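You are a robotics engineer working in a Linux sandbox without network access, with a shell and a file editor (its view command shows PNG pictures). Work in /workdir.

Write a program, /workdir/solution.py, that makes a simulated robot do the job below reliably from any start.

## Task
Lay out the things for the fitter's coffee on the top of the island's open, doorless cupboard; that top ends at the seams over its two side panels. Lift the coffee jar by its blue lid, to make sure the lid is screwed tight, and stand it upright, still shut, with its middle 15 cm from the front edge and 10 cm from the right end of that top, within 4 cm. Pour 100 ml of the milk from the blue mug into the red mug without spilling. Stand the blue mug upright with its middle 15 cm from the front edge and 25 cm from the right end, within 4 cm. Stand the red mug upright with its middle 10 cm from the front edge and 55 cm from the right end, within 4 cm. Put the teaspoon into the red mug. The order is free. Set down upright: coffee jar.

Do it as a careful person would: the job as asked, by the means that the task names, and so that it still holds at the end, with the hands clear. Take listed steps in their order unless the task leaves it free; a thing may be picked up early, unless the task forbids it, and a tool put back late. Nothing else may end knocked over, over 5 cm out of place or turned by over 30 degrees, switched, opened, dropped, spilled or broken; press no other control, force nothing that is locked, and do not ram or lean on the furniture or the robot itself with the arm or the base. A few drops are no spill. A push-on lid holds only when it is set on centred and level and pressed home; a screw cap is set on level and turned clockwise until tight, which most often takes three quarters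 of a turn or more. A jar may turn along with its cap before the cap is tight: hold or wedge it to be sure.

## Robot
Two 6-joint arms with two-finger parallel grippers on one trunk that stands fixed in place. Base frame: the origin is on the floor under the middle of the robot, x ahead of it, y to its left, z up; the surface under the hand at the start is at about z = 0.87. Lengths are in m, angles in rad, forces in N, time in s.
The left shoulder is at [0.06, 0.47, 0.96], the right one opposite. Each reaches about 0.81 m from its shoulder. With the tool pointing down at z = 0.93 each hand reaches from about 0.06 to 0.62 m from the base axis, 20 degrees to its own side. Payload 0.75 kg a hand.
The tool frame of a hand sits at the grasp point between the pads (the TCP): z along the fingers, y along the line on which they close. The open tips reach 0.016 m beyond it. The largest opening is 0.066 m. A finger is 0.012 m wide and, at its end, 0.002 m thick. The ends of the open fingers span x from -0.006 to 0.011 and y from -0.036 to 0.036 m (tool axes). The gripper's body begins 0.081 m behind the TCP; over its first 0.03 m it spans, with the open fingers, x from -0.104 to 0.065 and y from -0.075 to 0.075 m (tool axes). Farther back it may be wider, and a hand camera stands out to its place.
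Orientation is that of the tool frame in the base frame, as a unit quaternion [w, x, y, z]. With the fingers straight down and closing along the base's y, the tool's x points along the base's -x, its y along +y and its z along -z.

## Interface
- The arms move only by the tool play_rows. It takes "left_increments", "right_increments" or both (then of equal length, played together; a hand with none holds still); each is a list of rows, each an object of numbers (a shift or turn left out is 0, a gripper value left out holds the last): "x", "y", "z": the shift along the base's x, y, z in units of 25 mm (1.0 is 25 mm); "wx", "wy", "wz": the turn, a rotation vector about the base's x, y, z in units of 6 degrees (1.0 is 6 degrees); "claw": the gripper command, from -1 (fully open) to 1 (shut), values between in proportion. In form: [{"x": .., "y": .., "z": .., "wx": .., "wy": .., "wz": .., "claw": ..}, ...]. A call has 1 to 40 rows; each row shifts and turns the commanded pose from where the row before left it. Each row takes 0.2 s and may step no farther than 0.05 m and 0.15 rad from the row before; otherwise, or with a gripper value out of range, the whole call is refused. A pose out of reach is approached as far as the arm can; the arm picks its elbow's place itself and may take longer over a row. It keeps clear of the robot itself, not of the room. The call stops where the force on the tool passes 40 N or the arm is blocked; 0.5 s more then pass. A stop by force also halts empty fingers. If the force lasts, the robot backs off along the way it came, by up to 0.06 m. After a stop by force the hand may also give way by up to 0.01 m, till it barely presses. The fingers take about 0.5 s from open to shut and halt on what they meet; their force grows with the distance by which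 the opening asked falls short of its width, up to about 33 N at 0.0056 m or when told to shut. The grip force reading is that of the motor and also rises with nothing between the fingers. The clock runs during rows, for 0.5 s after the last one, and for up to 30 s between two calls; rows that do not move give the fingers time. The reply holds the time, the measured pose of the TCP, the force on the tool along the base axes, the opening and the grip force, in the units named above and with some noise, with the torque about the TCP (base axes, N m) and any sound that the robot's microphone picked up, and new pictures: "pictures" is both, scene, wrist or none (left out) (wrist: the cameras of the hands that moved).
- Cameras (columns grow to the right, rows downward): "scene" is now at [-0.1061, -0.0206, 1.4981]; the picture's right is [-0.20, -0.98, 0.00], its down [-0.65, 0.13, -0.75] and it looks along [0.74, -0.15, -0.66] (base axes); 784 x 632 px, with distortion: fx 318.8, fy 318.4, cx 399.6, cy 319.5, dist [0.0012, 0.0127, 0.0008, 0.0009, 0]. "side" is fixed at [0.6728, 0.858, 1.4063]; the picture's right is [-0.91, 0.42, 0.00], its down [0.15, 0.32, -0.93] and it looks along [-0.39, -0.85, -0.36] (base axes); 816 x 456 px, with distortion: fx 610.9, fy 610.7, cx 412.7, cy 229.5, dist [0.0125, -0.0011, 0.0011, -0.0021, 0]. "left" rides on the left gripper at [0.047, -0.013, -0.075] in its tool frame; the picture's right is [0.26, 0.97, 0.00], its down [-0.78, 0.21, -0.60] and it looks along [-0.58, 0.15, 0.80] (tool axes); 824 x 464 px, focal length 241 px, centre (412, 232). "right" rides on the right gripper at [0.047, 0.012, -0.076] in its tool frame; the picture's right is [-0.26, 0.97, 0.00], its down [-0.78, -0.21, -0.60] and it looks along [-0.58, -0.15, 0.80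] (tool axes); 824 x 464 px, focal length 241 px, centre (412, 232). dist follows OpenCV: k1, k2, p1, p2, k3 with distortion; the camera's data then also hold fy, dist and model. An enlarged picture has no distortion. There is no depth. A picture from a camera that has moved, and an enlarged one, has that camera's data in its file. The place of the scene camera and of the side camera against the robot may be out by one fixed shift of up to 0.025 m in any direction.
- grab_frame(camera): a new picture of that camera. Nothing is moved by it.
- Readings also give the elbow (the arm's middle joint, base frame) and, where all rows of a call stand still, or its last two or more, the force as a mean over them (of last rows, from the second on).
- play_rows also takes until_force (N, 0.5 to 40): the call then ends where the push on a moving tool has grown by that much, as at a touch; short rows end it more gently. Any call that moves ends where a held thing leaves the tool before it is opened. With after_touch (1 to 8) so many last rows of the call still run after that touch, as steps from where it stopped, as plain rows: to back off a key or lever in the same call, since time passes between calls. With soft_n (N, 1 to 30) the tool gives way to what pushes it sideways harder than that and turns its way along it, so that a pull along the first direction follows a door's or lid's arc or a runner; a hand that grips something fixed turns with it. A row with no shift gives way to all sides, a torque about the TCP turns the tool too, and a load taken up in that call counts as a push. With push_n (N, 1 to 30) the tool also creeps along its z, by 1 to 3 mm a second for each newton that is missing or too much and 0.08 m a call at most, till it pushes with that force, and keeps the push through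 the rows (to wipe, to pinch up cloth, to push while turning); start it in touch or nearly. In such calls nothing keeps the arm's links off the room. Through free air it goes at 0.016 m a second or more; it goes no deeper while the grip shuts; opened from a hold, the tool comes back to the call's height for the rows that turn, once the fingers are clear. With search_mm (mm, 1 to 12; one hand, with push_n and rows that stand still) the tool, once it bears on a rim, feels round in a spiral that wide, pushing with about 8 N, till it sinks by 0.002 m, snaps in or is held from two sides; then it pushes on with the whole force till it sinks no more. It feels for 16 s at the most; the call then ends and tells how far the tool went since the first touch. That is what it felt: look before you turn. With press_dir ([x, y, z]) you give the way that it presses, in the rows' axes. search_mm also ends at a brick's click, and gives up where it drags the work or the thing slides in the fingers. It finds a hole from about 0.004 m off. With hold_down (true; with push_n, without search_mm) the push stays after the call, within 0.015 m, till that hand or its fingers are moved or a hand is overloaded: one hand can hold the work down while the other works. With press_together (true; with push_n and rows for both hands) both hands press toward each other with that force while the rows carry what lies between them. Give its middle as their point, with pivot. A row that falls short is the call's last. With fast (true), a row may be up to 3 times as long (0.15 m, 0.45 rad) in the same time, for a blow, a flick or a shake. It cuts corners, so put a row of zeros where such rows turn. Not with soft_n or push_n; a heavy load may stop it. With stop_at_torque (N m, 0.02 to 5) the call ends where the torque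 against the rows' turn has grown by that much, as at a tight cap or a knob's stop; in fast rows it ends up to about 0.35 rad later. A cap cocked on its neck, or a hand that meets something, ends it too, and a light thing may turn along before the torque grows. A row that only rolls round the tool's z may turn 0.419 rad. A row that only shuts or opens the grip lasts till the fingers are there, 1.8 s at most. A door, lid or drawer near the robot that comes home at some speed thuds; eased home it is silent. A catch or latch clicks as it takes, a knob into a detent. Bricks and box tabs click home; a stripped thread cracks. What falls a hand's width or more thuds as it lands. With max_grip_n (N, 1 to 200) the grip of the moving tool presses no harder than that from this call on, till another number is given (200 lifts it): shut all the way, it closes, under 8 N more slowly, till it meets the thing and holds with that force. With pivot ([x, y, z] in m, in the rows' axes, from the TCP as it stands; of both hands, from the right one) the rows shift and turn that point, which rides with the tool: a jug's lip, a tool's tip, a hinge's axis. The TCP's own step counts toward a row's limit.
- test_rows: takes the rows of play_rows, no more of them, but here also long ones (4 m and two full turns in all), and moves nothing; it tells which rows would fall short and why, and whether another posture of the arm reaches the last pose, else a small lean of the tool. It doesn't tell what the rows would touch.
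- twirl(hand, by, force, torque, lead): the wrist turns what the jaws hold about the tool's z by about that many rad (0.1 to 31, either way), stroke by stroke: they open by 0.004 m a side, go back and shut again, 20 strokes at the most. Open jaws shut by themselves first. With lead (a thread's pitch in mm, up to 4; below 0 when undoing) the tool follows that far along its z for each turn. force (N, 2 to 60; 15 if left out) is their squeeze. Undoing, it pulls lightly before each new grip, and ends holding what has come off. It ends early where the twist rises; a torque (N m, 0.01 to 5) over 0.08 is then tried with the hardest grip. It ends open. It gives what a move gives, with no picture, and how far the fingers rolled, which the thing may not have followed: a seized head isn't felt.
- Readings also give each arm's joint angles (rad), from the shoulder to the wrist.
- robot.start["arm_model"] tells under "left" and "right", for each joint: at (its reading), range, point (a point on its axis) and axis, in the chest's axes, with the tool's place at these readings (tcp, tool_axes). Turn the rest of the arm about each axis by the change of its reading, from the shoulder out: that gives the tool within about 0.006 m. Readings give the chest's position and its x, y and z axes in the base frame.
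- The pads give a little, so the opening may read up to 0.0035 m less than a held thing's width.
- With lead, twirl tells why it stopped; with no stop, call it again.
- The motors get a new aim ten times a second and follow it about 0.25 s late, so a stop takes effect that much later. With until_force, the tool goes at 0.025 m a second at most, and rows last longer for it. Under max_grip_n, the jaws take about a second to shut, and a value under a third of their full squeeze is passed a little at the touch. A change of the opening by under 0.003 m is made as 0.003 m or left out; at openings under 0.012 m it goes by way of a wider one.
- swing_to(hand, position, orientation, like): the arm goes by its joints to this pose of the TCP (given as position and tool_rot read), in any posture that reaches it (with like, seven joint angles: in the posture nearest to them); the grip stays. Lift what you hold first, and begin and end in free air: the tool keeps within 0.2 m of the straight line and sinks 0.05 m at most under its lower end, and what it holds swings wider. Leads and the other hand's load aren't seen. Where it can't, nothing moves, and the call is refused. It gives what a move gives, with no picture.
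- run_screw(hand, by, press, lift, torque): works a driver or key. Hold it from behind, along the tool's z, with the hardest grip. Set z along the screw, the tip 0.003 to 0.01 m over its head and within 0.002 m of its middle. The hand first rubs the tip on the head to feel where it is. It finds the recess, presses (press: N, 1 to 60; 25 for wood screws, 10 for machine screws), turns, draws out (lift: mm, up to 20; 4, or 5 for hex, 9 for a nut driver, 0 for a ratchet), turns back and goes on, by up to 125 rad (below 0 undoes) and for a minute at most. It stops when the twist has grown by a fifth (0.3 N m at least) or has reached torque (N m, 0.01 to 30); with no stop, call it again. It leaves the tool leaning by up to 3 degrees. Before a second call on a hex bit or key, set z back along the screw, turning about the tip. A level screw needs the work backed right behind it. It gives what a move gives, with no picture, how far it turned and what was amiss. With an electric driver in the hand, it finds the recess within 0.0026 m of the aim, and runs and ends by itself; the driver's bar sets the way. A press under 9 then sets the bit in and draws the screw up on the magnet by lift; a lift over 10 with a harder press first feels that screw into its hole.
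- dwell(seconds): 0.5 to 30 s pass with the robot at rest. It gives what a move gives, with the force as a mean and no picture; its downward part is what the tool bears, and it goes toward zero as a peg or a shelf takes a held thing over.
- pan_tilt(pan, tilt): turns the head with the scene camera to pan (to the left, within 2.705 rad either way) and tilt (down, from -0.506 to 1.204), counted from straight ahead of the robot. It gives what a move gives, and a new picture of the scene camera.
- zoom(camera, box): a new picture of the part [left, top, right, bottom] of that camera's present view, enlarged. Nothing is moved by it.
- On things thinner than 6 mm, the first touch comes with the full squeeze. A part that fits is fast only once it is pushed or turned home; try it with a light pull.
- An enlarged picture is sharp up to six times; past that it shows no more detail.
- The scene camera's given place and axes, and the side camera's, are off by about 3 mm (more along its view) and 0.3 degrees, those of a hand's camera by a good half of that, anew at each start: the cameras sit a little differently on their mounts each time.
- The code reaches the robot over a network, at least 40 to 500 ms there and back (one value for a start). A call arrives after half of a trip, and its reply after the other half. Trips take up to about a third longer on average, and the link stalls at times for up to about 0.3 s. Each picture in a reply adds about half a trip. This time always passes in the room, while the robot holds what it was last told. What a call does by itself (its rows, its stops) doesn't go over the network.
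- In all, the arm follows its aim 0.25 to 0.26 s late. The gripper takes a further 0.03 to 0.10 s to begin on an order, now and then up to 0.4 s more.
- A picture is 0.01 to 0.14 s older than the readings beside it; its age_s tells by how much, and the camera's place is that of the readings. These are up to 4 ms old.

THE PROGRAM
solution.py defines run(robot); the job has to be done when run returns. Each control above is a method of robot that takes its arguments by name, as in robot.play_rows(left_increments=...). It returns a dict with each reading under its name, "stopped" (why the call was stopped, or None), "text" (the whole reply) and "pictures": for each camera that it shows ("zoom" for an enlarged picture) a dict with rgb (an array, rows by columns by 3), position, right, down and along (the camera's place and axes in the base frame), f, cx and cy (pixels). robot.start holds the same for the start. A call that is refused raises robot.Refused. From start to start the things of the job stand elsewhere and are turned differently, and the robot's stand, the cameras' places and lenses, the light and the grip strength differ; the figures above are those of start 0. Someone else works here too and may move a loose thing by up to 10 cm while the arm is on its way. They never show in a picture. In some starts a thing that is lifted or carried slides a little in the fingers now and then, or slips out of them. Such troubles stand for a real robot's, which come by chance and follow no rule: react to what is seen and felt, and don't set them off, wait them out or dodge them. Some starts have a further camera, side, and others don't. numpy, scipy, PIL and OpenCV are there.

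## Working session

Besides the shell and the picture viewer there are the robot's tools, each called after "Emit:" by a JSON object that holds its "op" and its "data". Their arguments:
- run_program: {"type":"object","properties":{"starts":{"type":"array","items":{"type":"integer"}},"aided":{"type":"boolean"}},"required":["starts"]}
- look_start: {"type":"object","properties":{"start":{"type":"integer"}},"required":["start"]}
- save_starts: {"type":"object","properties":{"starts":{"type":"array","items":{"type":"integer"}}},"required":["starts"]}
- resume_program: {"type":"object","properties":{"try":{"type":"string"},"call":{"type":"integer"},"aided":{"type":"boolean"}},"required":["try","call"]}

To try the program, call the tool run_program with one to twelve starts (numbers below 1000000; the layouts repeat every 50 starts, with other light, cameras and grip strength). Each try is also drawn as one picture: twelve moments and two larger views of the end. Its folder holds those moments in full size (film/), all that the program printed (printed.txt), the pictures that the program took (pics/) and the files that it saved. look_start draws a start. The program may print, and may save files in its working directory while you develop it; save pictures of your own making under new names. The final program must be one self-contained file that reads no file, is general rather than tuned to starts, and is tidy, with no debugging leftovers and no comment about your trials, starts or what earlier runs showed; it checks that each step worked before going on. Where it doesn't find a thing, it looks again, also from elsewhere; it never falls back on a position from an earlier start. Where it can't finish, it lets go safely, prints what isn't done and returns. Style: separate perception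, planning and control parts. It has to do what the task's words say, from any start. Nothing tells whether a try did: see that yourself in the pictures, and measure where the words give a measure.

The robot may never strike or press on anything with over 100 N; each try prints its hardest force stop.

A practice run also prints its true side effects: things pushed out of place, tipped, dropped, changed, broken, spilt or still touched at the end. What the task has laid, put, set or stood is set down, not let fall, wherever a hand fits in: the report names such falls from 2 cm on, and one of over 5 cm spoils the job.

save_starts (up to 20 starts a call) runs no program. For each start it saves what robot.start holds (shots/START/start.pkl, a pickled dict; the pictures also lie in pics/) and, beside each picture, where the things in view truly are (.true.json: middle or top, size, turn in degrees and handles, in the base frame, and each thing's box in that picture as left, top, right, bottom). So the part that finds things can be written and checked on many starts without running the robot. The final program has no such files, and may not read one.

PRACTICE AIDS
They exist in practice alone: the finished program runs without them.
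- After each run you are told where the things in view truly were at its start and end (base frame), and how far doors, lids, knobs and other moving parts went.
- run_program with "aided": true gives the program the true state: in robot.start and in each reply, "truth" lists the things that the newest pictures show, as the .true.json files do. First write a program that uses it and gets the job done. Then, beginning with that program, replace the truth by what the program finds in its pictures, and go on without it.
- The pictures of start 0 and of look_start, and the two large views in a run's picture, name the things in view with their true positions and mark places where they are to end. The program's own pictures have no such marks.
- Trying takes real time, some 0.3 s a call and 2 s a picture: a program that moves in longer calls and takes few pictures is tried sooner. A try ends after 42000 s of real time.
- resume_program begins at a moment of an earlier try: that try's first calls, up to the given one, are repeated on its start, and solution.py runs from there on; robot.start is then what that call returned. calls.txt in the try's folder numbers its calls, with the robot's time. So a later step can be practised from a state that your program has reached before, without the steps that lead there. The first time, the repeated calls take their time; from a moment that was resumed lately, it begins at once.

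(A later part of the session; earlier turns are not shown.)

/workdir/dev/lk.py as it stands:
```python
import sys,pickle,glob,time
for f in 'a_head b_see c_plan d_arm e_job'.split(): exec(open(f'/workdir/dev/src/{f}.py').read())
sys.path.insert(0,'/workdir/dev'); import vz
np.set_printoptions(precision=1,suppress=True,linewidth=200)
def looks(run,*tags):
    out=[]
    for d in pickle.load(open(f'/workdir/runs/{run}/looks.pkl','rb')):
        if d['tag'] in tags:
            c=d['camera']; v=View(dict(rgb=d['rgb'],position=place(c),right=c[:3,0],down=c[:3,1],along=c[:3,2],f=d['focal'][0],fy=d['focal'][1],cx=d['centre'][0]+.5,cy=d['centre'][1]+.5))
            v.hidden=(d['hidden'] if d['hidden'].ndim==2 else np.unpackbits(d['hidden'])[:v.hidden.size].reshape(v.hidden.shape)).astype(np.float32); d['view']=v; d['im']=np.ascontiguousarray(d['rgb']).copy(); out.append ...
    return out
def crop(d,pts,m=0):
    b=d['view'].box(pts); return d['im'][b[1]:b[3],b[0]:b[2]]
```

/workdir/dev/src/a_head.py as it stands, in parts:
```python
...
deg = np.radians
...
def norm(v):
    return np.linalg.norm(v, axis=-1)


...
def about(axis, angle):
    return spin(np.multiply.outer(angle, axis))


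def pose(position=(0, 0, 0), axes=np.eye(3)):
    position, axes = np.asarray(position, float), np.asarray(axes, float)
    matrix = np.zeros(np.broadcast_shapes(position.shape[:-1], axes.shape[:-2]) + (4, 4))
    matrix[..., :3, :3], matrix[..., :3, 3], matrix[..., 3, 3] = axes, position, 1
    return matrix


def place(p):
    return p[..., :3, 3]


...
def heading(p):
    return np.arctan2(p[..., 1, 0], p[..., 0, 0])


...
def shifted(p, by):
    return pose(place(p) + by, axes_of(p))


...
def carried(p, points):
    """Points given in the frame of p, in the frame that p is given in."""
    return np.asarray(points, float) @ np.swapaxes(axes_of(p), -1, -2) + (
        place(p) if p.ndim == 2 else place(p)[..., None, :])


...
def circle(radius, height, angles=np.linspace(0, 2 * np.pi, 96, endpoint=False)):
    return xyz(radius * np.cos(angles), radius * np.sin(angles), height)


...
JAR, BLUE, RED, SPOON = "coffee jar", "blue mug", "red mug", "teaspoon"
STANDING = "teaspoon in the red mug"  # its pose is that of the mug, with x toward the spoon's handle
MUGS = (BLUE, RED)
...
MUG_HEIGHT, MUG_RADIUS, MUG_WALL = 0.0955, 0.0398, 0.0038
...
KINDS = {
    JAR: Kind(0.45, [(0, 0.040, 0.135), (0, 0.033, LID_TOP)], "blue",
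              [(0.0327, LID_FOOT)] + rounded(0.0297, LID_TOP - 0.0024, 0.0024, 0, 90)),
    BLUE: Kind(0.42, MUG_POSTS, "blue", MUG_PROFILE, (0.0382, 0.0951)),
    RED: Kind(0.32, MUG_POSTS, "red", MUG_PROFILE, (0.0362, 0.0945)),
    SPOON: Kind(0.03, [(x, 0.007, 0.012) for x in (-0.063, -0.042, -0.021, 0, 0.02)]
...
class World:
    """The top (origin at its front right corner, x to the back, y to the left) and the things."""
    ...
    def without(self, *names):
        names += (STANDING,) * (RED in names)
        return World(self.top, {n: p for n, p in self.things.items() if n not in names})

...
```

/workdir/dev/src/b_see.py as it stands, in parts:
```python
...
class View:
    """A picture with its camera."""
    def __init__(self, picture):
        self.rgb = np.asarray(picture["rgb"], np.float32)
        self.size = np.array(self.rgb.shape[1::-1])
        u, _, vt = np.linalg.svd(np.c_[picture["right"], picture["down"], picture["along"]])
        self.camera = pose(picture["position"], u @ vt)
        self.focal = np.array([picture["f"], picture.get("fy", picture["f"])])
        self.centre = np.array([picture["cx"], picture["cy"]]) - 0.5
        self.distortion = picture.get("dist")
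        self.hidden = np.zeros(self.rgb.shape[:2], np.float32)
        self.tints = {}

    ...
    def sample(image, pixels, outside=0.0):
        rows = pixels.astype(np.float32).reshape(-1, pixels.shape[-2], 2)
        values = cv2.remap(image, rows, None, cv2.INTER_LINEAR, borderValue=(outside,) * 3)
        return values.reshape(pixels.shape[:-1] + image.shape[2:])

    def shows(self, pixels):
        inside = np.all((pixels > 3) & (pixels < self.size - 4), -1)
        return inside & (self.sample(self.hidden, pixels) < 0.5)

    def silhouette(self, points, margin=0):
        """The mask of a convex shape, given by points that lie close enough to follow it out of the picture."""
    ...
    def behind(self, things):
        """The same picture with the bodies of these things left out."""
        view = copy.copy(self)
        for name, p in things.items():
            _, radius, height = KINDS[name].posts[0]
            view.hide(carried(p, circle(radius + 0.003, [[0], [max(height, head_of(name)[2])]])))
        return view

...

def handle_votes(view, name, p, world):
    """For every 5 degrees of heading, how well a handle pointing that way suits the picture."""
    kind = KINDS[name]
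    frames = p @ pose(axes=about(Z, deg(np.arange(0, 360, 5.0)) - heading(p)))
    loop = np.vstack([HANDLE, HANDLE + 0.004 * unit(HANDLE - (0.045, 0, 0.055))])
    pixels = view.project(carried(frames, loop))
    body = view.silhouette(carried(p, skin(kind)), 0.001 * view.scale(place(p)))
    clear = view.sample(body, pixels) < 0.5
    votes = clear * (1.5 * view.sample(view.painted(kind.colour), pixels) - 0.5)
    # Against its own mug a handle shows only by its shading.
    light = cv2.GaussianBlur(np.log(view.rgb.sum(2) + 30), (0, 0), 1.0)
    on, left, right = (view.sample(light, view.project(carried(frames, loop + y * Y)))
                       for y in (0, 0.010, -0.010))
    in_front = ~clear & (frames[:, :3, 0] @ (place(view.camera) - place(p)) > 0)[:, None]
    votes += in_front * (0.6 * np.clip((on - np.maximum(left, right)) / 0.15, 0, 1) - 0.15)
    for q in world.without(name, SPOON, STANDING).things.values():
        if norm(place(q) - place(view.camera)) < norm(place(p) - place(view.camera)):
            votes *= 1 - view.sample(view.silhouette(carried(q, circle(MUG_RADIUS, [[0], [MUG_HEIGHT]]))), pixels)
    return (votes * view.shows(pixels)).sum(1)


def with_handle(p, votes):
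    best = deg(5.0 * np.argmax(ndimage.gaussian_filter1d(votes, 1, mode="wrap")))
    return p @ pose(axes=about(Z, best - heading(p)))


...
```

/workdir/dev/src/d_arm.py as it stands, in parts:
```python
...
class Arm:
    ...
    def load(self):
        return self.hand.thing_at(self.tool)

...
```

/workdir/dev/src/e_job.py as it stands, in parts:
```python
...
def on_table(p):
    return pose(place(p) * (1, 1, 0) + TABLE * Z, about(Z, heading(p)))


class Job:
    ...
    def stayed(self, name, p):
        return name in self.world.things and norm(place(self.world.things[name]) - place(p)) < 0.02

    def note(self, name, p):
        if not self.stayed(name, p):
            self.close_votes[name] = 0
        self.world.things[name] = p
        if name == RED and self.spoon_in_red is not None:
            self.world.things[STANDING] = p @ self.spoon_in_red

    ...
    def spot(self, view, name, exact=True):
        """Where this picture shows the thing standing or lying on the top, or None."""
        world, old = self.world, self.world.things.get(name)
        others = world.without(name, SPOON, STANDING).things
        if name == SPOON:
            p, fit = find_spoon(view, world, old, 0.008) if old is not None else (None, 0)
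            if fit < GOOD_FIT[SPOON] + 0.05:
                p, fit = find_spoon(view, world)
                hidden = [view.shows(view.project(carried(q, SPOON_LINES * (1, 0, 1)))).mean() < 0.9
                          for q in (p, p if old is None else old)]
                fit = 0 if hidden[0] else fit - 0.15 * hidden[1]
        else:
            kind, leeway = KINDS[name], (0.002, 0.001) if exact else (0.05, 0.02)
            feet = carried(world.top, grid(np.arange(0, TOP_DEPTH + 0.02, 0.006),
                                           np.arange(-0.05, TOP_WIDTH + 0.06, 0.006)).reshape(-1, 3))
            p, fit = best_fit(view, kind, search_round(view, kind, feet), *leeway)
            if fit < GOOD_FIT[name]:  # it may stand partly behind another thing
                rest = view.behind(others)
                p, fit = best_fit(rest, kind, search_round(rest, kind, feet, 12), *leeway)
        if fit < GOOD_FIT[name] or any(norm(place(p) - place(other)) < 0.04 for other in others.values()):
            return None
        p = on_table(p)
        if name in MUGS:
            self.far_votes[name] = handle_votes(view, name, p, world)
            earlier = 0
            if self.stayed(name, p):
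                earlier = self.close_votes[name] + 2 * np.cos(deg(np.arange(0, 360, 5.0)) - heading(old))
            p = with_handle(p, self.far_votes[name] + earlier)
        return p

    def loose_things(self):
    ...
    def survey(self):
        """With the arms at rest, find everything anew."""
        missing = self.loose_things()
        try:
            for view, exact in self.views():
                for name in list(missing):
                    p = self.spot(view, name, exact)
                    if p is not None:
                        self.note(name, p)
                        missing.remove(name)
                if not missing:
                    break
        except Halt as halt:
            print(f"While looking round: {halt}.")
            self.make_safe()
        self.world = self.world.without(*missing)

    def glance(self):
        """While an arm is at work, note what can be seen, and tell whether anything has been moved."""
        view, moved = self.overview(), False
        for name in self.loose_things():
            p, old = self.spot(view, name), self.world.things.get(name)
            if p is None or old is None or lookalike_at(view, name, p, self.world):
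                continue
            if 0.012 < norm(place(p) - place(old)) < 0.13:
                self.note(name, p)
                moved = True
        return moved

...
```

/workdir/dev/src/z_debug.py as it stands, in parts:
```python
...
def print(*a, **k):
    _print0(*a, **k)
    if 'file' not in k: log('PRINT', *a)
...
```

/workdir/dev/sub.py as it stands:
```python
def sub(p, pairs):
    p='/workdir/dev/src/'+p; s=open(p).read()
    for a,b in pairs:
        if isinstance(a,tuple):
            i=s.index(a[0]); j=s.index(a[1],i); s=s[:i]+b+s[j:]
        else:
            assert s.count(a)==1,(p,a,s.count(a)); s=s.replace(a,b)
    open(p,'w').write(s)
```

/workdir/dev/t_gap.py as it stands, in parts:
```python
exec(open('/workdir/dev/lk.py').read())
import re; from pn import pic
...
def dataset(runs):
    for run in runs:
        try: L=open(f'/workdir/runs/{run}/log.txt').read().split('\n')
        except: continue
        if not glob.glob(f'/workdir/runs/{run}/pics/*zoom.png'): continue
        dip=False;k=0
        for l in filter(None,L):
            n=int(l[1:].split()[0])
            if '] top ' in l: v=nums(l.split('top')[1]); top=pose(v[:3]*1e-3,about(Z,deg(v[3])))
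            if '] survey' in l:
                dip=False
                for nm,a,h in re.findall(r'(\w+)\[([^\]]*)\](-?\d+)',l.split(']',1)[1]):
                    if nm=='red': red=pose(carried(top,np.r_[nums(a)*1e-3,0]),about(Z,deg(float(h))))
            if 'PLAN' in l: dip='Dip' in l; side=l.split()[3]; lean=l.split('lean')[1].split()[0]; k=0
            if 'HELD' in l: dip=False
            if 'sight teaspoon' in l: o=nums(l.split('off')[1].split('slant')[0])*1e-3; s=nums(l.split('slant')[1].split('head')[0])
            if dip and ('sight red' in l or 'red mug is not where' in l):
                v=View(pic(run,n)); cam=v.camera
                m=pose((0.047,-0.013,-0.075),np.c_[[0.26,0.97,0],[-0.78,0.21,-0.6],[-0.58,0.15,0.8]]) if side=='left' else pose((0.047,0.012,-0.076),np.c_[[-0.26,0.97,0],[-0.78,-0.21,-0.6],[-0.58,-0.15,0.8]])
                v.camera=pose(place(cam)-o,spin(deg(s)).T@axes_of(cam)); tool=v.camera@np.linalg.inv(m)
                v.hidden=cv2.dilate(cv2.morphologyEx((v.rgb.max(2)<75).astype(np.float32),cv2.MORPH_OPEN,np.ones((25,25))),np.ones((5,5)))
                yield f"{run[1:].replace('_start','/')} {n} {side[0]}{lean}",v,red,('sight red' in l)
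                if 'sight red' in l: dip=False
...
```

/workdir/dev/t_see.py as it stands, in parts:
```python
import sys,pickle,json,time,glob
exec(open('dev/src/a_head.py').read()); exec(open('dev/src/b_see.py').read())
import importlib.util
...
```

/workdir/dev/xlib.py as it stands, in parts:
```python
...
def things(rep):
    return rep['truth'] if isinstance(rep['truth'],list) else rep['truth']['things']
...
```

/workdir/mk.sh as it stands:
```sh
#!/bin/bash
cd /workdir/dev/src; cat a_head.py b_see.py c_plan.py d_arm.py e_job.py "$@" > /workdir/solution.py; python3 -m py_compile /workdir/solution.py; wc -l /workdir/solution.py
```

View /tmp/a.png

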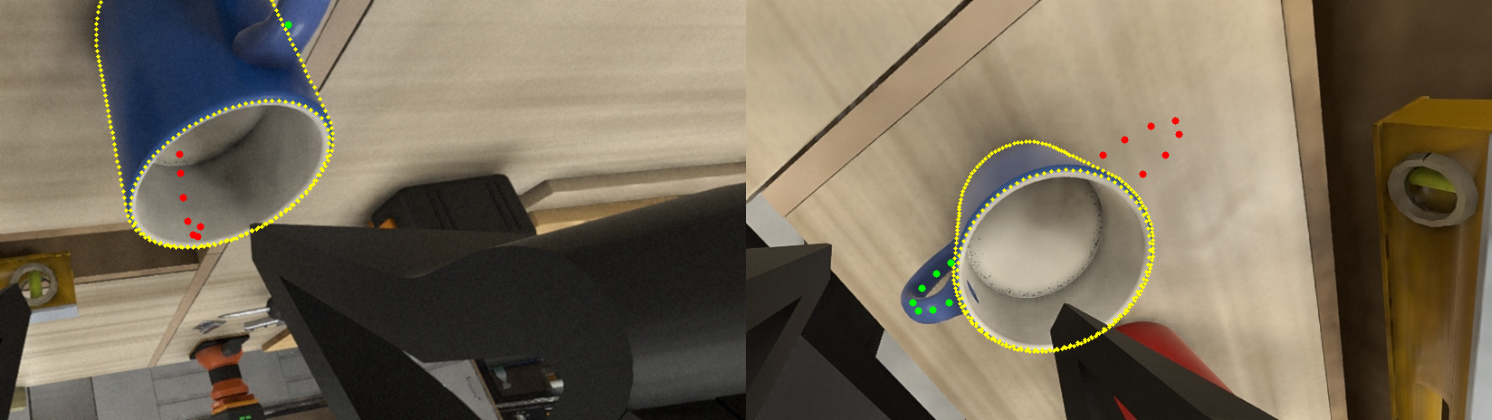

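```bash
cd /workdir; cp -r dev/src dev/src_bak_ctx11a; cat > /tmp/e.py <<'E'
exec(open('/workdir/dev/sub.py').read())
sub('e_job.py',[
('''        p = on_table(p)
        if name in MUGS:
            self.far_votes[name] = handle_votes(view, name, p, world)
            earlier = 0
            if self.stayed(name, p):
                earlier = self.close_votes[name] + 2 * np.cos(deg(np.arange(0, 360, 5.0)) - heading(old))
            p = with_handle(p, self.far_votes[name] + earlier)
        return p
''','''        return on_table(p)

    def note_spotted(self, view, name, p):
        """Note a thing; if a mug has stayed, what was known of its handle still counts."""
        if name in MUGS:
            self.far_votes[name], close = handle_votes(view, name, p, self.world), 0
            if self.stayed(name, p):
                self.far_votes[name] += 2 * np.cos(deg(np.arange(0, 360, 5.0)) - heading(self.world.things[name]))
                close = self.close_votes[name]
            p = with_handle(p, self.far_votes[name] + close)
        self.note(name, p)
'''),
('''                        self.note(name, p)
                        missing.remove(name)''','''                        self.note_spotted(view, name, p)
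                        missing.remove(name)'''),
('''            if 0.012 < norm(place(p) - place(old)) < 0.13:
                self.note(name, p)
''','''            if (0.025 if name == SPOON else 0.012) < norm(place(p) - place(old)) < 0.13:
                self.note_spotted(view, name, p)
''')])
sub('b_see.py',[
('''    for q in world.without(name, SPOON, STANDING).things.values():
        if norm(place(q) - place(view.camera)) < norm(place(p) - place(view.camera)):
            votes *= 1 - view.sample(view.silhouette(carried(q, circle(MUG_RADIUS, [[0], [MUG_HEIGHT]]))), pixels)
    return (votes * view.shows(pixels)).sum(1)
''','''    misleading = {other: q for other, q in world.without(name, SPOON, STANDING).things.items()
                  if KINDS[other].colour == kind.colour
                  or norm(place(q) - place(view.camera)) < norm(place(p) - place(view.camera))}
    return (votes * view.behind(misleading).shows(pixels)).sum(1)
''')])
E
python3 /tmp/e.py; diff -r dev/src dev/src_bak_ctx11a | head -80; ls dev; ls shots | tr '\n' ' '
```

```text
diff -r dev/src/b_see.py dev/src_bak_ctx11a/b_see.py
340,343c340,343
<     misleading = {other: q for other, q in world.without(name, SPOON, STANDING).things.items()
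<                   if KINDS[other].colour == kind.colour
<                   or norm(place(q) - place(view.camera)) < norm(place(p) - place(view.camera))}
<     return (votes * view.behind(misleading).shows(pixels)).sum(1)
---
>     for q in world.without(name, SPOON, STANDING).things.values():
>         if norm(place(q) - place(view.camera)) < norm(place(p) - place(view.camera)):
>             votes *= 1 - view.sample(view.silhouette(carried(q, circle(MUG_RADIUS, [[0], [MUG_HEIGHT]]))), pixels)
>     return (votes * view.shows(pixels)).sum(1)
diff -r dev/src/e_job.py dev/src_bak_ctx11a/e_job.py
88,91c88
<         return on_table(p)
< 
<     def note_spotted(self, view, name, p):
<         """Note a thing; if a mug has stayed, what was known of its handle still counts."""
---
>         p = on_table(p)
93c90,91
<             self.far_votes[name], close = handle_votes(view, name, p, self.world), 0
---
>             self.far_votes[name] = handle_votes(view, name, p, world)
>             earlier = 0
95,98c93,95
<                 self.far_votes[name] += 2 * np.cos(deg(np.arange(0, 360, 5.0)) - heading(self.world.things[name]))
<                 close = self.close_votes[name]
<             p = with_handle(p, self.far_votes[name] + close)
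<         self.note(name, p)
---
>                 earlier = self.close_votes[name] + 2 * np.cos(deg(np.arange(0, 360, 5.0)) - heading(old))
>             p = with_handle(p, self.far_votes[name] + earlier)
>         return p
126c123
<                         self.note_spotted(view, name, p)
---
>                         self.note(name, p)
142,143c139,140
<             if (0.025 if name == SPOON else 0.012) < norm(place(p) - place(old)) < 0.13:
<                 self.note_spotted(view, name, p)
---
>             if 0.012 < norm(place(p) - place(old)) < 0.13:
>                 self.note(name, p)
calib_shape.py
ctl0.py
dips.pkl
e1.py
e2.py
e3.py
e4.py
e5.py
e6.py
e7.py
e8.py
e9.py
fit0.py
kin0.py
lk.py
pn.py
showpour.py
sm.sh
solution_019.py
solution_041.py
src
src_bak_0830
src_bak_0950
src_bak_1150
src_bak_1300
src_bak_1500
src_bak_ctx10a
src_bak_ctx10b
src_bak_ctx10c
src_bak_ctx11a
src_bak_ctx9a
sub.py
t.py
t_end.py
t_finger.py
t_flip.py
t_gap.py
t_held.py
t_held2.py
t_held3.py
t_near.py
t_plan.py
t_see.py
t_spoon.py
t_stand.py
vz.py
xlib.py
0 1 10 11 12 13 14 15 16 17 18 19 2 3 4 5 6 7 8 9 
```

```bash
cd /workdir; head -1 runs/042_start36/log.txt runs/042_start37/log.txt; cat > /tmp/h.py <<'E'
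exec(open('/workdir/dev/lk.py').read())
import re
new=handle_votes
src=open('/workdir/dev/src_bak_ctx11a/b_see.py').read(); exec(src[src.index('def handle_votes'):src.index('def with_handle')]); old=handle_votes
for run in ('042_start36','042_start37','042_start40'):
    l=open(f'/workdir/runs/{run}/log.txt').readline(); nums=[float(x) for x in re.findall(r'-?\d+\.?\d*(?:e-?\d+)?',l.split('top')[1])]
    top=pose(np.array(nums[:3])/1e3,about(Z,deg(nums[3]))); dz=nums[4]/1e3
    pics=sorted(glob.glob(f'/workdir/runs/{run}/pics/*zoom.png'),key=lambda f:int(f.split('/')[-1].split('_')[0]))
    job=Job.__new__(Job); job.far_votes={}; job.close_votes={}; job.spoon_in_red=None
    out=[]
    for f in pics[1:]:
        c=vz.load(f[:-4])
        if not(c['position'][2]>1.4 and c['f']<1100): continue
        v=View(c); v.camera=shifted(v.camera,-dz*Z)
        if (v.rgb[:int(.55*v.size[1]),int(.15*v.size[0]):].max(2)<45).mean()>0.035: continue
        job.world=World(top)
        for n in (JAR,BLUE,RED):
            p=job.spot(v,n)
            if p is not None: job.world.things[n]=p
        s=f.split('/')[-1].split('_')[0]+':'
        for n in MUGS:
            if n in job.world.things:
                a,b=(round(np.degrees(heading(with_handle(job.world.things[n],g(v,n,job.world.things[n],job.world))))) for g in (old,new))
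                s+=f' {n[0]}{a}'+(f'->{b}' if a!=b else '')
        out.append(s)
    print(run,' | '.join(out))
E
python3 /tmp/h.py
```

```text
==> runs/042_start36/log.txt <==
[4 t7] top [ 270. -462.  870.] 0.0 dz 0.3

==> runs/042_start37/log.txt <==
[4 t8] top [ 230. -358.  870.] 0.0 dz 9.4
042_start36 006: b170 r-65 | 049: b10 r-65 | 055: b10 r-65 | 061: b170 r-65 | 067: b170 r-65 | 082: b170 r-65 | 083: b170 r-65 | 090: b170 r-65 | 092: b10 r-65 | 096: b10 r-65 | 111: r-65 | 121: b-105 r-65 | 148: b-100 r60 | 153: b-100 r60 | 156: b-100 r60 | 168: r60 | 184: b-90 r60 | 189: b-90 r60 | 192: b-90 r60 | 204: r60 | 222: b-125 r60 | 237: | 249: b-125 r55 | 251: b-125 r55 | 272: b-160 r55 | 298: b-125 r55 | 324: b-125 r135 | 329: b-125 r135 | 355: b-65 r135 | 389: b-80 r135 | 399: b-80 r135 | 422: b-110 r135 | 451: b65->-110 r135 | 456: b65->-110 r135 | 479: b-120 r135 | 517: b-120 r140 | 553: b-120 r135 | 576: b-95 r140
042_start37 006: b-170 r180 | 007: b-170 r180 | 008: b-170 r180 | 009: b-170 r180 | 040: b-100 r180 | 070: b-100 r160 | 102: b-100 r160 | 108: b-100 r160 | 148: b80 r160 | 150: b80 r160 | 152: b80 r160 | 154: b80 r160 | 168: b80 r160 | 170: b80 r160 | 172: b80 r160 | 174: b80 r160 | 205: b-90 r160 | 242: b60->-90 r160 | 278: b-90 r160 | 289: b-90 r160 | 309: b-90 r160 | 332: b-90 r160
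042_start40 006: b-135 r180 | 047: b-135 r180 | 050: b-135 r-180 | 077: b-100 r-180 | 104: b-100 r165 | 140: b-100 r165 | 146: b-100 r165 | 148: b-100 r165 | 183: b-80 r160 | 194: b-80 r160 | 222: b-90 r160 | 240: b-90 r160 | 249: b-90 r160 | 268: b-90 r160 | 289: b-90 r160 | 311: b-90 r160
```

```bash
cd /workdir; ./mk.sh z_debug.py; df -h /workdir | tail -1
```

```text
2335 /workdir/solution.py
/dev/vda        252G   13G   69G  16% /
```

Emit:
{"op": "run_program", "data": {"starts": [36,39,303,306,309,313,316,320,328,335,338,325], "aided": true}}

```text
start 36: the program ran to its end; ended at 497 s after 277 calls; force stops 0; side effects: none; picture: runs/043_start36/film.png
truly, at the start (base frame, m): coffee jar middle [0.475, -0.287, 0.951], turned -1.0 degrees; island open cupboard top top [0.4, -0.125, 0.87], turned -90.0 degrees; mug middle [0.37, 0.104, 0.917], turned 173.0 degrees; mug middle [0.414, -0.062, 0.917], turned -63.0 degrees; teaspoon middle [0.344, -0.219, 0.877], turned -161.0 degrees; lid middle [0.475, -0.287, 1.023], turned -1.0 degrees; tool battery middle [0.536, 0.398, 0.908], turned -86.0 degrees; battery two release catch middle [0.542, 0.341, 0.908], turned to -0.0 degrees (shut 0.0, open 12.0); last cleat screw middle [0.57, 0.59, 0.926], slid to 0.0 (shut 0.0, open 0.018); middle cleat screw middle [0.57, 0.71, 0.926], slid to 0.0 (shut 0.0, open 0.018)
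truly, at the end (base frame, m): coffee jar middle [0.405, -0.356, 0.951], turned 2.0 degrees; island open cupboard top top [0.4, -0.125, 0.87], turned -90.0 degrees; mug middle [0.407, -0.216, 0.917], turned -88.0 degrees; mug middle [0.36, 0.101, 0.917], turned 31.0 degrees; teaspoon middle [0.359, 0.099, 0.937], turned -142.0 degrees; lid middle [0.405, -0.356, 1.023], turned 2.0 degrees; tool battery middle [0.536, 0.398, 0.908], turned -86.0 degrees; last cleat screw middle [0.57, 0.59, 0.926], slid to 0.0 (shut 0.0, open 0.018); battery two release catch middle [0.542, 0.341, 0.908], turned to -0.0 degrees (shut 0.0, open 12.0); long spirit level middle [0.599, -0.562, 0.898], turned 92.0 degrees; middle cleat screw middle [0.57, 0.71, 0.926], slid to 0.0 (shut 0.0, open 0.018)
truly, parts that move: battery two release catch turns from 0 (shut) to 12 (open) degrees: -0 at the start, -0 to -0 on the way, -0 at the end; last cleat screw slides from 0 (shut) to 18 (open) mm: 0 at the start, 0 to 0 on the way, 0 at the end; middle cleat screw slides from 0 (shut) to 18 (open) mm: 0 at the start, 0 to 0 on the way, 0 at the end; cordless drill chuck turns from 0 (shut) to 360 (open) degrees: -0 at the start, -0 to -0 on the way, -0 at the end; cordless drill trigger slides from 0 (shut) to 9 (open) mm: -0 at the start, -0 to -0 on the way, -0 at the end
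While laying the spoon ready: the fingers missed the teaspoon or have it askew.
While standing the blue mug in its place: something was moved.
The coffee things are laid out.

start 39: the program ran to its end; ended at 358 s after 218 calls; force stops 0; side effects: none; picture: runs/043_start39/film.png
truly, at the start (base frame, m): coffee jar middle [0.511, -0.133, 0.951], turned -168.0 degrees; island open cupboard top top [0.45, -0.025, 0.87], turned -90.0 degrees; mug middle [0.517, 0.201, 0.917], turned 6.0 degrees; mug middle [0.465, 0.091, 0.917], turned 168.0 degrees; teaspoon middle [0.39, -0.045, 0.877], turned -74.0 degrees; lid middle [0.511, -0.133, 1.023], turned -168.0 degrees
truly, at the end (base frame, m): coffee jar middle [0.452, -0.251, 0.951], turned 177.0 degrees; island open cupboard top top [0.45, -0.025, 0.87], turned -90.0 degrees; mug middle [0.466, -0.096, 0.917], turned 40.0 degrees; mug middle [0.406, 0.208, 0.917], turned 86.0 degrees; teaspoon middle [0.411, 0.173, 0.939], turned 98.0 degrees; lid middle [0.452, -0.251, 1.023], turned 177.0 degrees; tool battery middle [0.586, 0.498, 0.908], turned -86.0 degrees; battery two release catch middle [0.592, 0.441, 0.908], turned to -0.0 degrees (shut 0.0, open 12.0)
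truly, parts that move: battery two release catch turns from 0 (shut) to 12 (open) degrees: -0 at the start, -0 to -0 on the way, -0 at the end; cordless drill trigger slides from 0 (shut) to 9 (open) mm: -0 at the start, -0 to -0 on the way, -0 at the end; cordless drill chuck turns from 0 (shut) to 360 (open) degrees: -0 at the start, -0 to -0 on the way, -0 at the end
While standing the red mug in its place: the red mug's handle is not where it was seen.
The coffee things are laid out.

start 303: the program ran to its end; ended at 338 s after 202 calls; force stops 0; side effects: none; picture: runs/043_start303/film.png
truly, at the start (base frame, m): coffee jar middle [0.498, -0.189, 0.951], turned 38.0 degrees; island open cupboard top top [0.45, -0.025, 0.87], turned -90.0 degrees; mug middle [0.499, 0.224, 0.917], turned 160.0 degrees; mug middle [0.511, 0.072, 0.917], turned -29.0 degrees; teaspoon middle [0.399, -0.066, 0.877], turned -23.0 degrees; lid middle [0.498, -0.189, 1.023], turned 38.0 degrees
truly, at the end (base frame, m): coffee jar middle [0.452, -0.254, 0.951], turned 38.0 degrees; island open cupboard top top [0.45, -0.025, 0.87], turned -90.0 degrees; mug middle [0.451, -0.111, 0.917], turned -123.0 degrees; mug middle [0.406, 0.208, 0.917], turned 88.0 degrees; teaspoon middle [0.422, 0.188, 0.937], turned 164.0 degrees; lid middle [0.452, -0.254, 1.023], turned 38.0 degrees; tool battery middle [0.586, 0.498, 0.908], turned -86.0 degrees; battery two release catch middle [0.592, 0.441, 0.908], turned to -0.0 degrees (shut 0.0, open 12.0)
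truly, parts that move: battery two release catch turns from 0 (shut) to 12 (open) degrees: -0 at the start, -0 to -0 on the way, -0 at the end; cordless drill chuck turns from 0 (shut) to 360 (open) degrees: -0 at the start, -0 to -0 on the way, -0 at the end; cordless drill trigger slides from 0 (shut) to 9 (open) mm: -0 at the start, -0 to -0 on the way, -0 at the end
The coffee things are laid out.

start 306: the program ran to its end; ended at 364 s after 233 calls; force stops 0; side effects: none; picture: runs/043_start306/film.png
truly, at the start (base frame, m): coffee jar middle [0.396, -0.246, 0.951], turned -166.0 degrees; island open cupboard top top [0.35, -0.125, 0.87], turned -90.0 degrees; mug middle [0.36, 0.079, 0.917], turned -1.0 degrees; mug middle [0.352, -0.03, 0.917], turned 180.0 degrees; teaspoon middle [0.291, -0.138, 0.877], turned 151.0 degrees; lid middle [0.396, -0.246, 1.023], turned -166.0 degrees; tool battery middle [0.486, 0.398, 0.908], turned -86.0 degrees; last cleat screw middle [0.52, 0.59, 0.926], slid to 0.0 (shut 0.0, open 0.018); battery two release catch middle [0.492, 0.341, 0.908], turned to -0.0 degrees (shut 0.0, open 12.0); cordless drill middle [0.602, 0.418, 0.903], turned -86.0 degrees; cordless drill trigger middle [0.614, 0.391, 0.902], slid to -0.0 (shut 0.0, open 0.009); cleat panel middle [0.56, 0.71, 0.889], turned -90.0 degrees
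truly, at the end (base frame, m): coffee jar middle [0.352, -0.354, 0.951], turned 177.0 degrees; island open cupboard top top [0.35, -0.125, 0.87], turned -90.0 degrees; mug middle [0.361, -0.213, 0.917], turned -89.0 degrees; mug middle [0.3, 0.098, 0.917], turned 178.0 degrees; teaspoon middle [0.313, 0.117, 0.939], turned -91.0 degrees; lid middle [0.352, -0.354, 1.023], turned 177.0 degrees; tool battery middle [0.486, 0.398, 0.908], turned -86.0 degrees; battery two release catch middle [0.492, 0.341, 0.908], turned to -0.0 degrees (shut 0.0, open 12.0); long spirit level middle [0.549, -0.562, 0.898], turned 92.0 degrees; cordless drill middle [0.602, 0.418, 0.903], turned -86.0 degrees; cleat panel middle [0.56, 0.71, 0.889], turned -90.0 degrees; cordless drill trigger middle [0.614, 0.391, 0.902], slid to -0.0 (shut 0.0, open 0.009)
truly, parts that move: last cleat screw slides from 0 (shut) to 18 (open) mm: 0 at the start, 0 to 0 on the way, 0 at the end; battery two release catch turns from 0 (shut) to 12 (open) degrees: -0 at the start, -0 to -0 on the way, -0 at the end; cordless drill trigger slides from 0 (shut) to 9 (open) mm: -0 at the start, -0 to -0 on the way, -0 at the end; cordless drill chuck turns from 0 (shut) to 360 (open) degrees: -0 at the start, -0 to -0 on the way, -0 at the end
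The coffee things are laid out.

start 309: the program ran to its end; ended at 371 s after 195 calls; force stops 0; side effects: none; picture: runs/043_start309/film.png
truly, at the start (base frame, m): coffee jar middle [0.382, -0.239, 0.951], turned -119.0 degrees; island open cupboard top top [0.35, -0.125, 0.87], turned -90.0 degrees; mug middle [0.409, 0.108, 0.917], turned -166.0 degrees; mug middle [0.37, -0.03, 0.917], turned 45.0 degrees; teaspoon middle [0.251, -0.139, 0.877], turned -99.0 degrees; lid middle [0.382, -0.239, 1.023], turned -119.0 degrees; tool battery middle [0.486, 0.398, 0.908], turned -86.0 degrees; battery two release catch middle [0.492, 0.341, 0.908], turned to -0.0 degrees (shut 0.0, open 12.0); cordless drill middle [0.602, 0.418, 0.903], turned -86.0 degrees; cordless drill trigger middle [0.614, 0.391, 0.902], slid to -0.0 (shut 0.0, open 0.009)
truly, at the end (base frame, m): coffee jar middle [0.356, -0.353, 0.951], turned -130.0 degrees; island open cupboard top top [0.35, -0.125, 0.87], turned -90.0 degrees; mug middle [0.357, -0.212, 0.917], turned -89.0 degrees; mug middle [0.308, 0.105, 0.917], turned 58.0 degrees; teaspoon middle [0.3, 0.109, 0.939], turned -98.0 degrees; lid middle [0.356, -0.353, 1.023], turned -130.0 degrees; tool battery middle [0.486, 0.398, 0.908], turned -86.0 degrees; last cleat screw middle [0.52, 0.59, 0.926], slid to 0.0 (shut 0.0, open 0.018); battery two release catch middle [0.492, 0.341, 0.908], turned to -0.0 degrees (shut 0.0, open 12.0); long spirit level middle [0.549, -0.562, 0.898], turned 92.0 degrees; middle cleat screw middle [0.52, 0.71, 0.926], slid to 0.0 (shut 0.0, open 0.018); cordless drill middle [0.602, 0.418, 0.903], turned -86.0 degrees; cordless drill trigger middle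 [0.614, 0.391, 0.902], slid to -0.0 (shut 0.0, open 0.009); cleat panel middle [0.56, 0.71, 0.889], turned -90.0 degrees
truly, parts that move: battery two release catch turns from 0 (shut) to 12 (open) degrees: -0 at the start, -0 to -0 on the way, -0 at the end; cordless drill trigger slides from 0 (shut) to 9 (open) mm: -0 at the start, -0 to -0 on the way, -0 at the end; last cleat screw slides from 0 (shut) to 18 (open) mm: 0 at the start, 0 to 0 on the way, 0 at the end; middle cleat screw slides from 0 (shut) to 18 (open) mm: 0 at the start, 0 to 0 on the way, 0 at the end; cordless drill chuck turns from 0 (shut) to 360 (open) degrees: -0 at the start, -0 to -0 on the way, -0 at the end
While putting the spoon into the red mug: the fingers missed the teaspoon or have it askew.
The coffee things are laid out.

start 313: the program ran to its end; ended at 605 s after 300 calls; force stops 0; side effects: none; picture: runs/043_start313/film.png
truly, at the start (base frame, m): coffee jar middle [0.407, -0.164, 0.951], turned -162.0 degrees; island open cupboard top top [0.35, -0.125, 0.87], turned -90.0 degrees; mug middle [0.301, 0.155, 0.917], turned 170.0 degrees; mug middle [0.33, 0.024, 0.917], turned 111.0 degrees; teaspoon middle [0.266, -0.232, 0.877], turned 135.0 degrees; lid middle [0.407, -0.164, 1.023], turned -162.0 degrees; tool battery middle [0.486, 0.398, 0.908], turned -86.0 degrees; last cleat screw middle [0.52, 0.59, 0.926], slid to 0.0 (shut 0.0, open 0.018); battery two release catch middle [0.492, 0.341, 0.908], turned to -0.0 degrees (shut 0.0, open 12.0); middle cleat screw middle [0.52, 0.71, 0.926], slid to 0.0 (shut 0.0, open 0.018); cordless drill middle [0.602, 0.418, 0.903], turned -86.0 degrees; cordless drill trigger middle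 [0.614, 0.391, 0.902], slid to -0.0 (shut 0.0, open 0.009); cleat panel middle [0.56, 0.71, 0.889], turned -90.0 degrees
truly, at the end (base frame, m): coffee jar middle [0.354, -0.352, 0.951], turned 170.0 degrees; island open cupboard top top [0.35, -0.125, 0.87], turned -90.0 degrees; mug middle [0.364, -0.21, 0.917], turned -56.0 degrees; mug middle [0.305, 0.105, 0.917], turned 122.0 degrees; teaspoon middle [0.312, 0.109, 0.939], turned -76.0 degrees; lid middle [0.354, -0.352, 1.023], turned 170.0 degrees; tool battery middle [0.486, 0.398, 0.908], turned -86.0 degrees; battery two release catch middle [0.492, 0.341, 0.908], turned to -0.0 degrees (shut 0.0, open 12.0); long spirit level middle [0.549, -0.562, 0.898], turned 92.0 degrees; middle cleat screw middle [0.52, 0.71, 0.926], slid to 0.0 (shut 0.0, open 0.018); cordless drill middle [0.602, 0.418, 0.903], turned -86.0 degrees; cleat panel middle [0.56, 0.71, 0.889], turned -90.0 degrees; cordless drill trigger middle [0.614, 0.391, 0.902], slid to -0.0 (shut 0.0, open 0.009)
truly, parts that move: last cleat screw slides from 0 (shut) to 18 (open) mm: 0 at the start, 0 to 0 on the way, 0 at the end; battery two release catch turns from 0 (shut) to 12 (open) degrees: -0 at the start, -0 to -0 on the way, -0 at the end; middle cleat screw slides from 0 (shut) to 18 (open) mm: 0 at the start, 0 to 0 on the way, 0 at the end; cordless drill trigger slides from 0 (shut) to 9 (open) mm: -0 at the start, -0 to -0 on the way, -0 at the end; cordless drill chuck turns from 0 (shut) to 360 (open) degrees: -0 at the start, -0 to -0 on the way, -0 at the end
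While putting the spoon into the red mug: the spoon has swung in the fingers and has to be taken anew.
While putting the spoon into the red mug: the spoon's bowl can't be seen under the fingers.
The coffee things are laid out.

start 316: the program ran to its end; ended at 480 s after 307 calls; force stops 0; side effects: none; picture: runs/043_start316/film.png
truly, at the start (base frame, m): coffee jar middle [0.495, -0.243, 0.951], turned -133.0 degrees; island open cupboard top top [0.4, -0.125, 0.87], turned -90.0 degrees; mug middle [0.402, 0.09, 0.917], turned 180.0 degrees; mug middle [0.46, -0.083, 0.917], turned 165.0 degrees; teaspoon middle [0.308, -0.201, 0.877], turned 122.0 degrees; lid middle [0.495, -0.243, 1.023], turned -133.0 degrees; tool battery middle [0.536, 0.398, 0.908], turned -86.0 degrees; battery two release catch middle [0.542, 0.341, 0.908], turned to -0.0 degrees (shut 0.0, open 12.0); last cleat screw middle [0.57, 0.59, 0.926], slid to 0.0 (shut 0.0, open 0.018)
truly, at the end (base frame, m): coffee jar middle [0.404, -0.35, 0.951], turned -148.0 degrees; island open cupboard top top [0.4, -0.125, 0.87], turned -90.0 degrees; mug middle [0.403, -0.211, 0.917], turned -81.0 degrees; mug middle [0.347, 0.104, 0.917], turned 151.0 degrees; teaspoon middle [0.38, 0.101, 0.939], turned -166.0 degrees; lid middle [0.404, -0.35, 1.023], turned -148.0 degrees; tool battery middle [0.536, 0.398, 0.908], turned -86.0 degrees; battery two release catch middle [0.542, 0.341, 0.908], turned to -0.0 degrees (shut 0.0, open 12.0); long spirit level middle [0.599, -0.562, 0.898], turned 92.0 degrees
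truly, parts that move: battery two release catch turns from 0 (shut) to 12 (open) degrees: -0 at the start, -0 to -0 on the way, -0 at the end; last cleat screw slides from 0 (shut) to 18 (open) mm: 0 at the start, 0 to 0 on the way, 0 at the end; cordless drill chuck turns from 0 (shut) to 360 (open) degrees: -0 at the start, -0 to -0 on the way, -0 at the end; cordless drill trigger slides from 0 (shut) to 9 (open) mm: -0 at the start, -0 to -0 on the way, -0 at the end
The coffee things are laid out.

start 320: the program ran to its end; ended at 563 s after 299 calls; force stops 0; side effects: none; picture: runs/043_start320/film.png
truly, at the start (base frame, m): coffee jar middle [0.482, -0.144, 0.951], turned -95.0 degrees; island open cupboard top top [0.4, -0.025, 0.87], turned -90.0 degrees; mug middle [0.345, 0.222, 0.917], turned -99.0 degrees; mug middle [0.375, 0.067, 0.917], turned -80.0 degrees; teaspoon middle [0.441, -0.034, 0.877], turned 0.0 degrees; lid middle [0.482, -0.144, 1.023], turned -95.0 degrees; long spirit level middle [0.599, -0.461, 0.898], turned 92.0 degrees
truly, at the end (base frame, m): coffee jar middle [0.405, -0.253, 0.951], turned -95.0 degrees; island open cupboard top top [0.4, -0.025, 0.87], turned -90.0 degrees; mug middle [0.411, -0.111, 0.917], turned -48.0 degrees; mug middle [0.348, 0.204, 0.917], turned 135.0 degrees; teaspoon middle [0.351, 0.174, 0.939], turned 86.0 degrees; lid middle [0.405, -0.253, 1.023], turned -95.0 degrees; tool battery middle [0.536, 0.498, 0.908], turned -86.0 degrees; battery two release catch middle [0.542, 0.441, 0.908], turned to -0.0 degrees (shut 0.0, open 12.0); last cleat screw middle [0.57, 0.69, 0.926], slid to 0.0 (shut 0.0, open 0.018); long spirit level middle [0.599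, -0.461, 0.898], turned 92.0 degrees
truly, parts that move: battery two release catch turns from 0 (shut) to 12 (open) degrees: -0 at the start, -0 to -0 on the way, -0 at the end; last cleat screw slides from 0 (shut) to 18 (open) mm: 0 at the start, 0 to 0 on the way, 0 at the end; cordless drill trigger slides from 0 (shut) to 9 (open) mm: -0 at the start, -0 to -0 on the way, -0 at the end; cordless drill chuck turns from 0 (shut) to 360 (open) degrees: -0 at the start, -0 to -0 on the way, -0 at the end
While putting the spoon into the red mug: the teaspoon is not where it was seen.
While putting the spoon into the red mug: the fingers missed the teaspoon or have it askew.
While putting the spoon into the red mug: the spoon's bowl can't be seen under the fingers.
The coffee things are laid out.

start 328: the program ran to its end; ended at 383 s after 223 calls; force stops 0; side effects: none; picture: runs/043_start328/film.png
truly, at the start (base frame, m): coffee jar middle [0.434, -0.198, 0.951], turned -64.0 degrees; island open cupboard top top [0.4, -0.075, 0.87], turned -90.0 degrees; mug middle [0.448, 0.135, 0.917], turned -24.0 degrees; mug middle [0.44, 0.0, 0.917], turned -17.0 degrees; teaspoon middle [0.385, -0.093, 0.877], turned 5.0 degrees; lid middle [0.434, -0.198, 1.023], turned -64.0 degrees
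truly, at the end (base frame, m): coffee jar middle [0.4, -0.303, 0.951], turned -77.0 degrees; island open cupboard top top [0.4, -0.075, 0.87], turned -90.0 degrees; mug middle [0.403, -0.161, 0.917], turned -107.0 degrees; mug middle [0.35, 0.157, 0.917], turned 56.0 degrees; teaspoon middle [0.358, 0.136, 0.939], turned 138.0 degrees; lid middle [0.4, -0.303, 1.023], turned -77.0 degrees; tool battery middle [0.536, 0.448, 0.908], turned -86.0 degrees; battery two release catch middle [0.542, 0.391, 0.908], turned to -0.0 degrees (shut 0.0, open 12.0); last cleat screw middle [0.57, 0.64, 0.926], slid to 0.0 (shut 0.0, open 0.018); long spirit level middle [0.599, -0.511, 0.898], turned 92.0 degrees
truly, parts that move: battery two release catch turns from 0 (shut) to 12 (open) degrees: -0 at the start, -0 to -0 on the way, -0 at the end; last cleat screw slides from 0 (shut) to 18 (open) mm: 0 at the start, 0 to 0 on the way, 0 at the end; cordless drill trigger slides from 0 (shut) to 9 (open) mm: -0 at the start, -0 to -0 on the way, -0 at the end; cordless drill chuck turns from 0 (shut) to 360 (open) degrees: -0 at the start, -0 to -0 on the way, -0 at the end; middle cleat screw slides from 0 (shut) to 18 (open) mm: 0 at the start, 0 to 0 on the way, 0 at the end
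While laying the spoon ready: the teaspoon slipped out of the fingers.
The coffee things are laid out.

start 335: the program ran to its end; ended at 442 s after 232 calls; force stops 0; side effects: none; picture: runs/043_start335/film.png
truly, at the start (base frame, m): coffee jar middle [0.5, -0.139, 0.951], turned -70.0 degrees; island open cupboard top top [0.4, -0.075, 0.87], turned -90.0 degrees; mug middle [0.443, 0.178, 0.917], turned 73.0 degrees; mug middle [0.459, 0.0, 0.917], turned 0.0 degrees; teaspoon middle [0.361, -0.134, 0.877], turned 104.0 degrees; lid middle [0.5, -0.139, 1.023], turned -70.0 degrees; tool battery middle [0.536, 0.448, 0.908], turned -86.0 degrees; battery two release catch middle [0.542, 0.391, 0.908], turned to -0.0 degrees (shut 0.0, open 12.0); last cleat screw middle [0.57, 0.64, 0.926], slid to 0.0 (shut 0.0, open 0.018)
truly, at the end (base frame, m): coffee jar middle [0.401, -0.297, 0.951], turned -120.0 degrees; island open cupboard top top [0.4, -0.075, 0.87], turned -90.0 degrees; mug middle [0.401, -0.163, 0.917], turned -90.0 degrees; mug middle [0.353, 0.16, 0.917], turned 71.0 degrees; teaspoon middle [0.34, 0.127, 0.938], turned 73.0 degrees; lid middle [0.401, -0.297, 1.023], turned -120.0 degrees; tool battery middle [0.536, 0.448, 0.908], turned -86.0 degrees; battery two release catch middle [0.542, 0.391, 0.908], turned to -0.0 degrees (shut 0.0, open 12.0); last cleat screw middle [0.57, 0.64, 0.926], slid to 0.0 (shut 0.0, open 0.018); long spirit level middle [0.599, -0.511, 0.898], turned 92.0 degrees
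truly, parts that move: battery two release catch turns from 0 (shut) to 12 (open) degrees: -0 at the start, -0 to -0 on the way, -0 at the end; last cleat screw slides from 0 (shut) to 18 (open) mm: 0 at the start, 0 to 0 on the way, 0 at the end; cordless drill chuck turns from 0 (shut) to 360 (open) degrees: -0 at the start, -0 to -0 on the way, -0 at the end; cordless drill trigger slides from 0 (shut) to 9 (open) mm: -0 at the start, -0 to -0 on the way, -0 at the end
While lifting the jar and standing it in its place: the coffee jar slipped out of the fingers.
The coffee things are laid out.

start 338: the program ran to its end; ended at 418 s after 266 calls; force stops 0; side effects: none; picture: runs/043_start338/film.png
truly, at the start (base frame, m): coffee jar middle [0.456, -0.207, 0.951], turned -160.0 degrees; island open cupboard top top [0.45, -0.125, 0.87], turned -90.0 degrees; mug middle [0.451, 0.125, 0.917], turned 89.0 degrees; mug middle [0.435, -0.043, 0.917], turned -73.0 degrees; teaspoon middle [0.342, -0.127, 0.877], turned -85.0 degrees; lid middle [0.456, -0.207, 1.023], turned -160.0 degrees; tool battery middle [0.586, 0.398, 0.908], turned -86.0 degrees; battery two release catch middle [0.592, 0.341, 0.908], turned to -0.0 degrees (shut 0.0, open 12.0); last cleat screw middle [0.62, 0.59, 0.926], slid to 0.0 (shut 0.0, open 0.018)
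truly, at the end (base frame, m): coffee jar middle [0.455, -0.351, 0.951], turned 180.0 degrees; island open cupboard top top [0.45, -0.125, 0.87], turned -90.0 degrees; mug middle [0.453, -0.208, 0.917], turned -112.0 degrees; mug middle [0.406, 0.09, 0.917], turned -75.0 degrees; teaspoon middle [0.411, 0.125, 0.94], turned -110.0 degrees; lid middle [0.455, -0.351, 1.023], turned 180.0 degrees; tool battery middle [0.586, 0.398, 0.908], turned -86.0 degrees; battery two release catch middle [0.592, 0.341, 0.908], turned to -0.0 degrees (shut 0.0, open 12.0)
truly, parts that move: battery two release catch turns from 0 (shut) to 12 (open) degrees: -0 at the start, -0 to -0 on the way, -0 at the end; last cleat screw slides from 0 (shut) to 18 (open) mm: 0 at the start, 0 to 0 on the way, 0 at the end; cordless drill trigger slides from 0 (shut) to 9 (open) mm: -0 at the start, -0 to -0 on the way, -0 at the end; cordless drill chuck turns from 0 (shut) to 360 (open) degrees: -0 at the start, -0 to -0 on the way, -0 at the end
The coffee things are laid out.

start 325: the program ran to its end; ended at 923 s after 408 calls; force stops 0; side effects: tea mug1 tipped; spilled 15 ml or g; something was spilt; picture: runs/043_start325/film.png
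truly, at the start (base frame, m): coffee jar middle [0.489, -0.126, 0.951], turned 56.0 degrees; island open cupboard top top [0.4, -0.025, 0.87], turned -90.0 degrees; mug middle [0.363, 0.21, 0.917], turned 113.0 degrees; mug middle [0.389, 0.057, 0.917], turned 160.0 degrees; teaspoon middle [0.318, -0.1, 0.877], turned 65.0 degrees; lid middle [0.489, -0.126, 1.023], turned 56.0 degrees
truly, at the end (base frame, m): coffee jar middle [0.408, -0.25, 0.951], turned 55.0 degrees; island open cupboard top top [0.4, -0.025, 0.87], turned -90.0 degrees; mug middle [0.451, 0.23, 0.915], turned 100.0 degrees; mug middle [0.347, 0.203, 0.917], turned 162.0 degrees; teaspoon middle [0.38, 0.207, 0.939], turned -150.0 degrees; lid middle [0.408, -0.25, 1.023], turned 55.0 degrees; tool battery middle [0.536, 0.498, 0.908], turned -86.0 degrees; battery two release catch middle [0.542, 0.441, 0.908], turned to -0.0 degrees (shut 0.0, open 12.0); last cleat screw middle [0.57, 0.69, 0.926], slid to 0.0 (shut 0.0, open 0.018); long spirit level middle [0.599, -0.461, 0.898], turned 92.0 degrees
truly, parts that move: battery two release catch turns from 0 (shut) to 12 (open) degrees: -0 at the start, -0 to -0 on the way, -0 at the end; last cleat screw slides from 0 (shut) to 18 (open) mm: 0 at the start, 0 to 0 on the way, 0 at the end; cordless drill chuck turns from 0 (shut) to 360 (open) degrees: -0 at the start, -0 to -0 on the way, -0 at the end; cordless drill trigger slides from 0 (shut) to 9 (open) mm: -0 at the start, -0 to -0 on the way, -0 at the end
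While pouring the milk: the blue mug slipped out of the fingers.
While pouring the milk: the blue mug can't be found.
While standing the blue mug in its place: the blue mug can't be found.
While pouring the milk: the blue mug can't be found.
While standing the blue mug in its place: the blue mug can't be found.
While pouring the milk: the blue mug can't be found.
While standing the blue mug in its place: the blue mug can't be found.
While putting the spoon into the red mug: something was moved.
While putting the spoon into the red mug: the teaspoon slipped out of the fingers.
While putting the spoon into the red mug: the teaspoon slipped out of the fingers.
While pouring the milk: the blue mug can't be found.
While standing the blue mug in its place: the blue mug can't be found.
While pouring the milk: the blue mug can't be found.
While standing the blue mug in its place: the blue mug can't be found.
Not done: pouring the milk; standing the blue mug in its place.
```

```bash
cd /workdir; ./mk.sh; md5sum solution.py
```

```text
2217 /workdir/solution.py
7516130e148e5468c97d639e3fa9f482  solution.py
```

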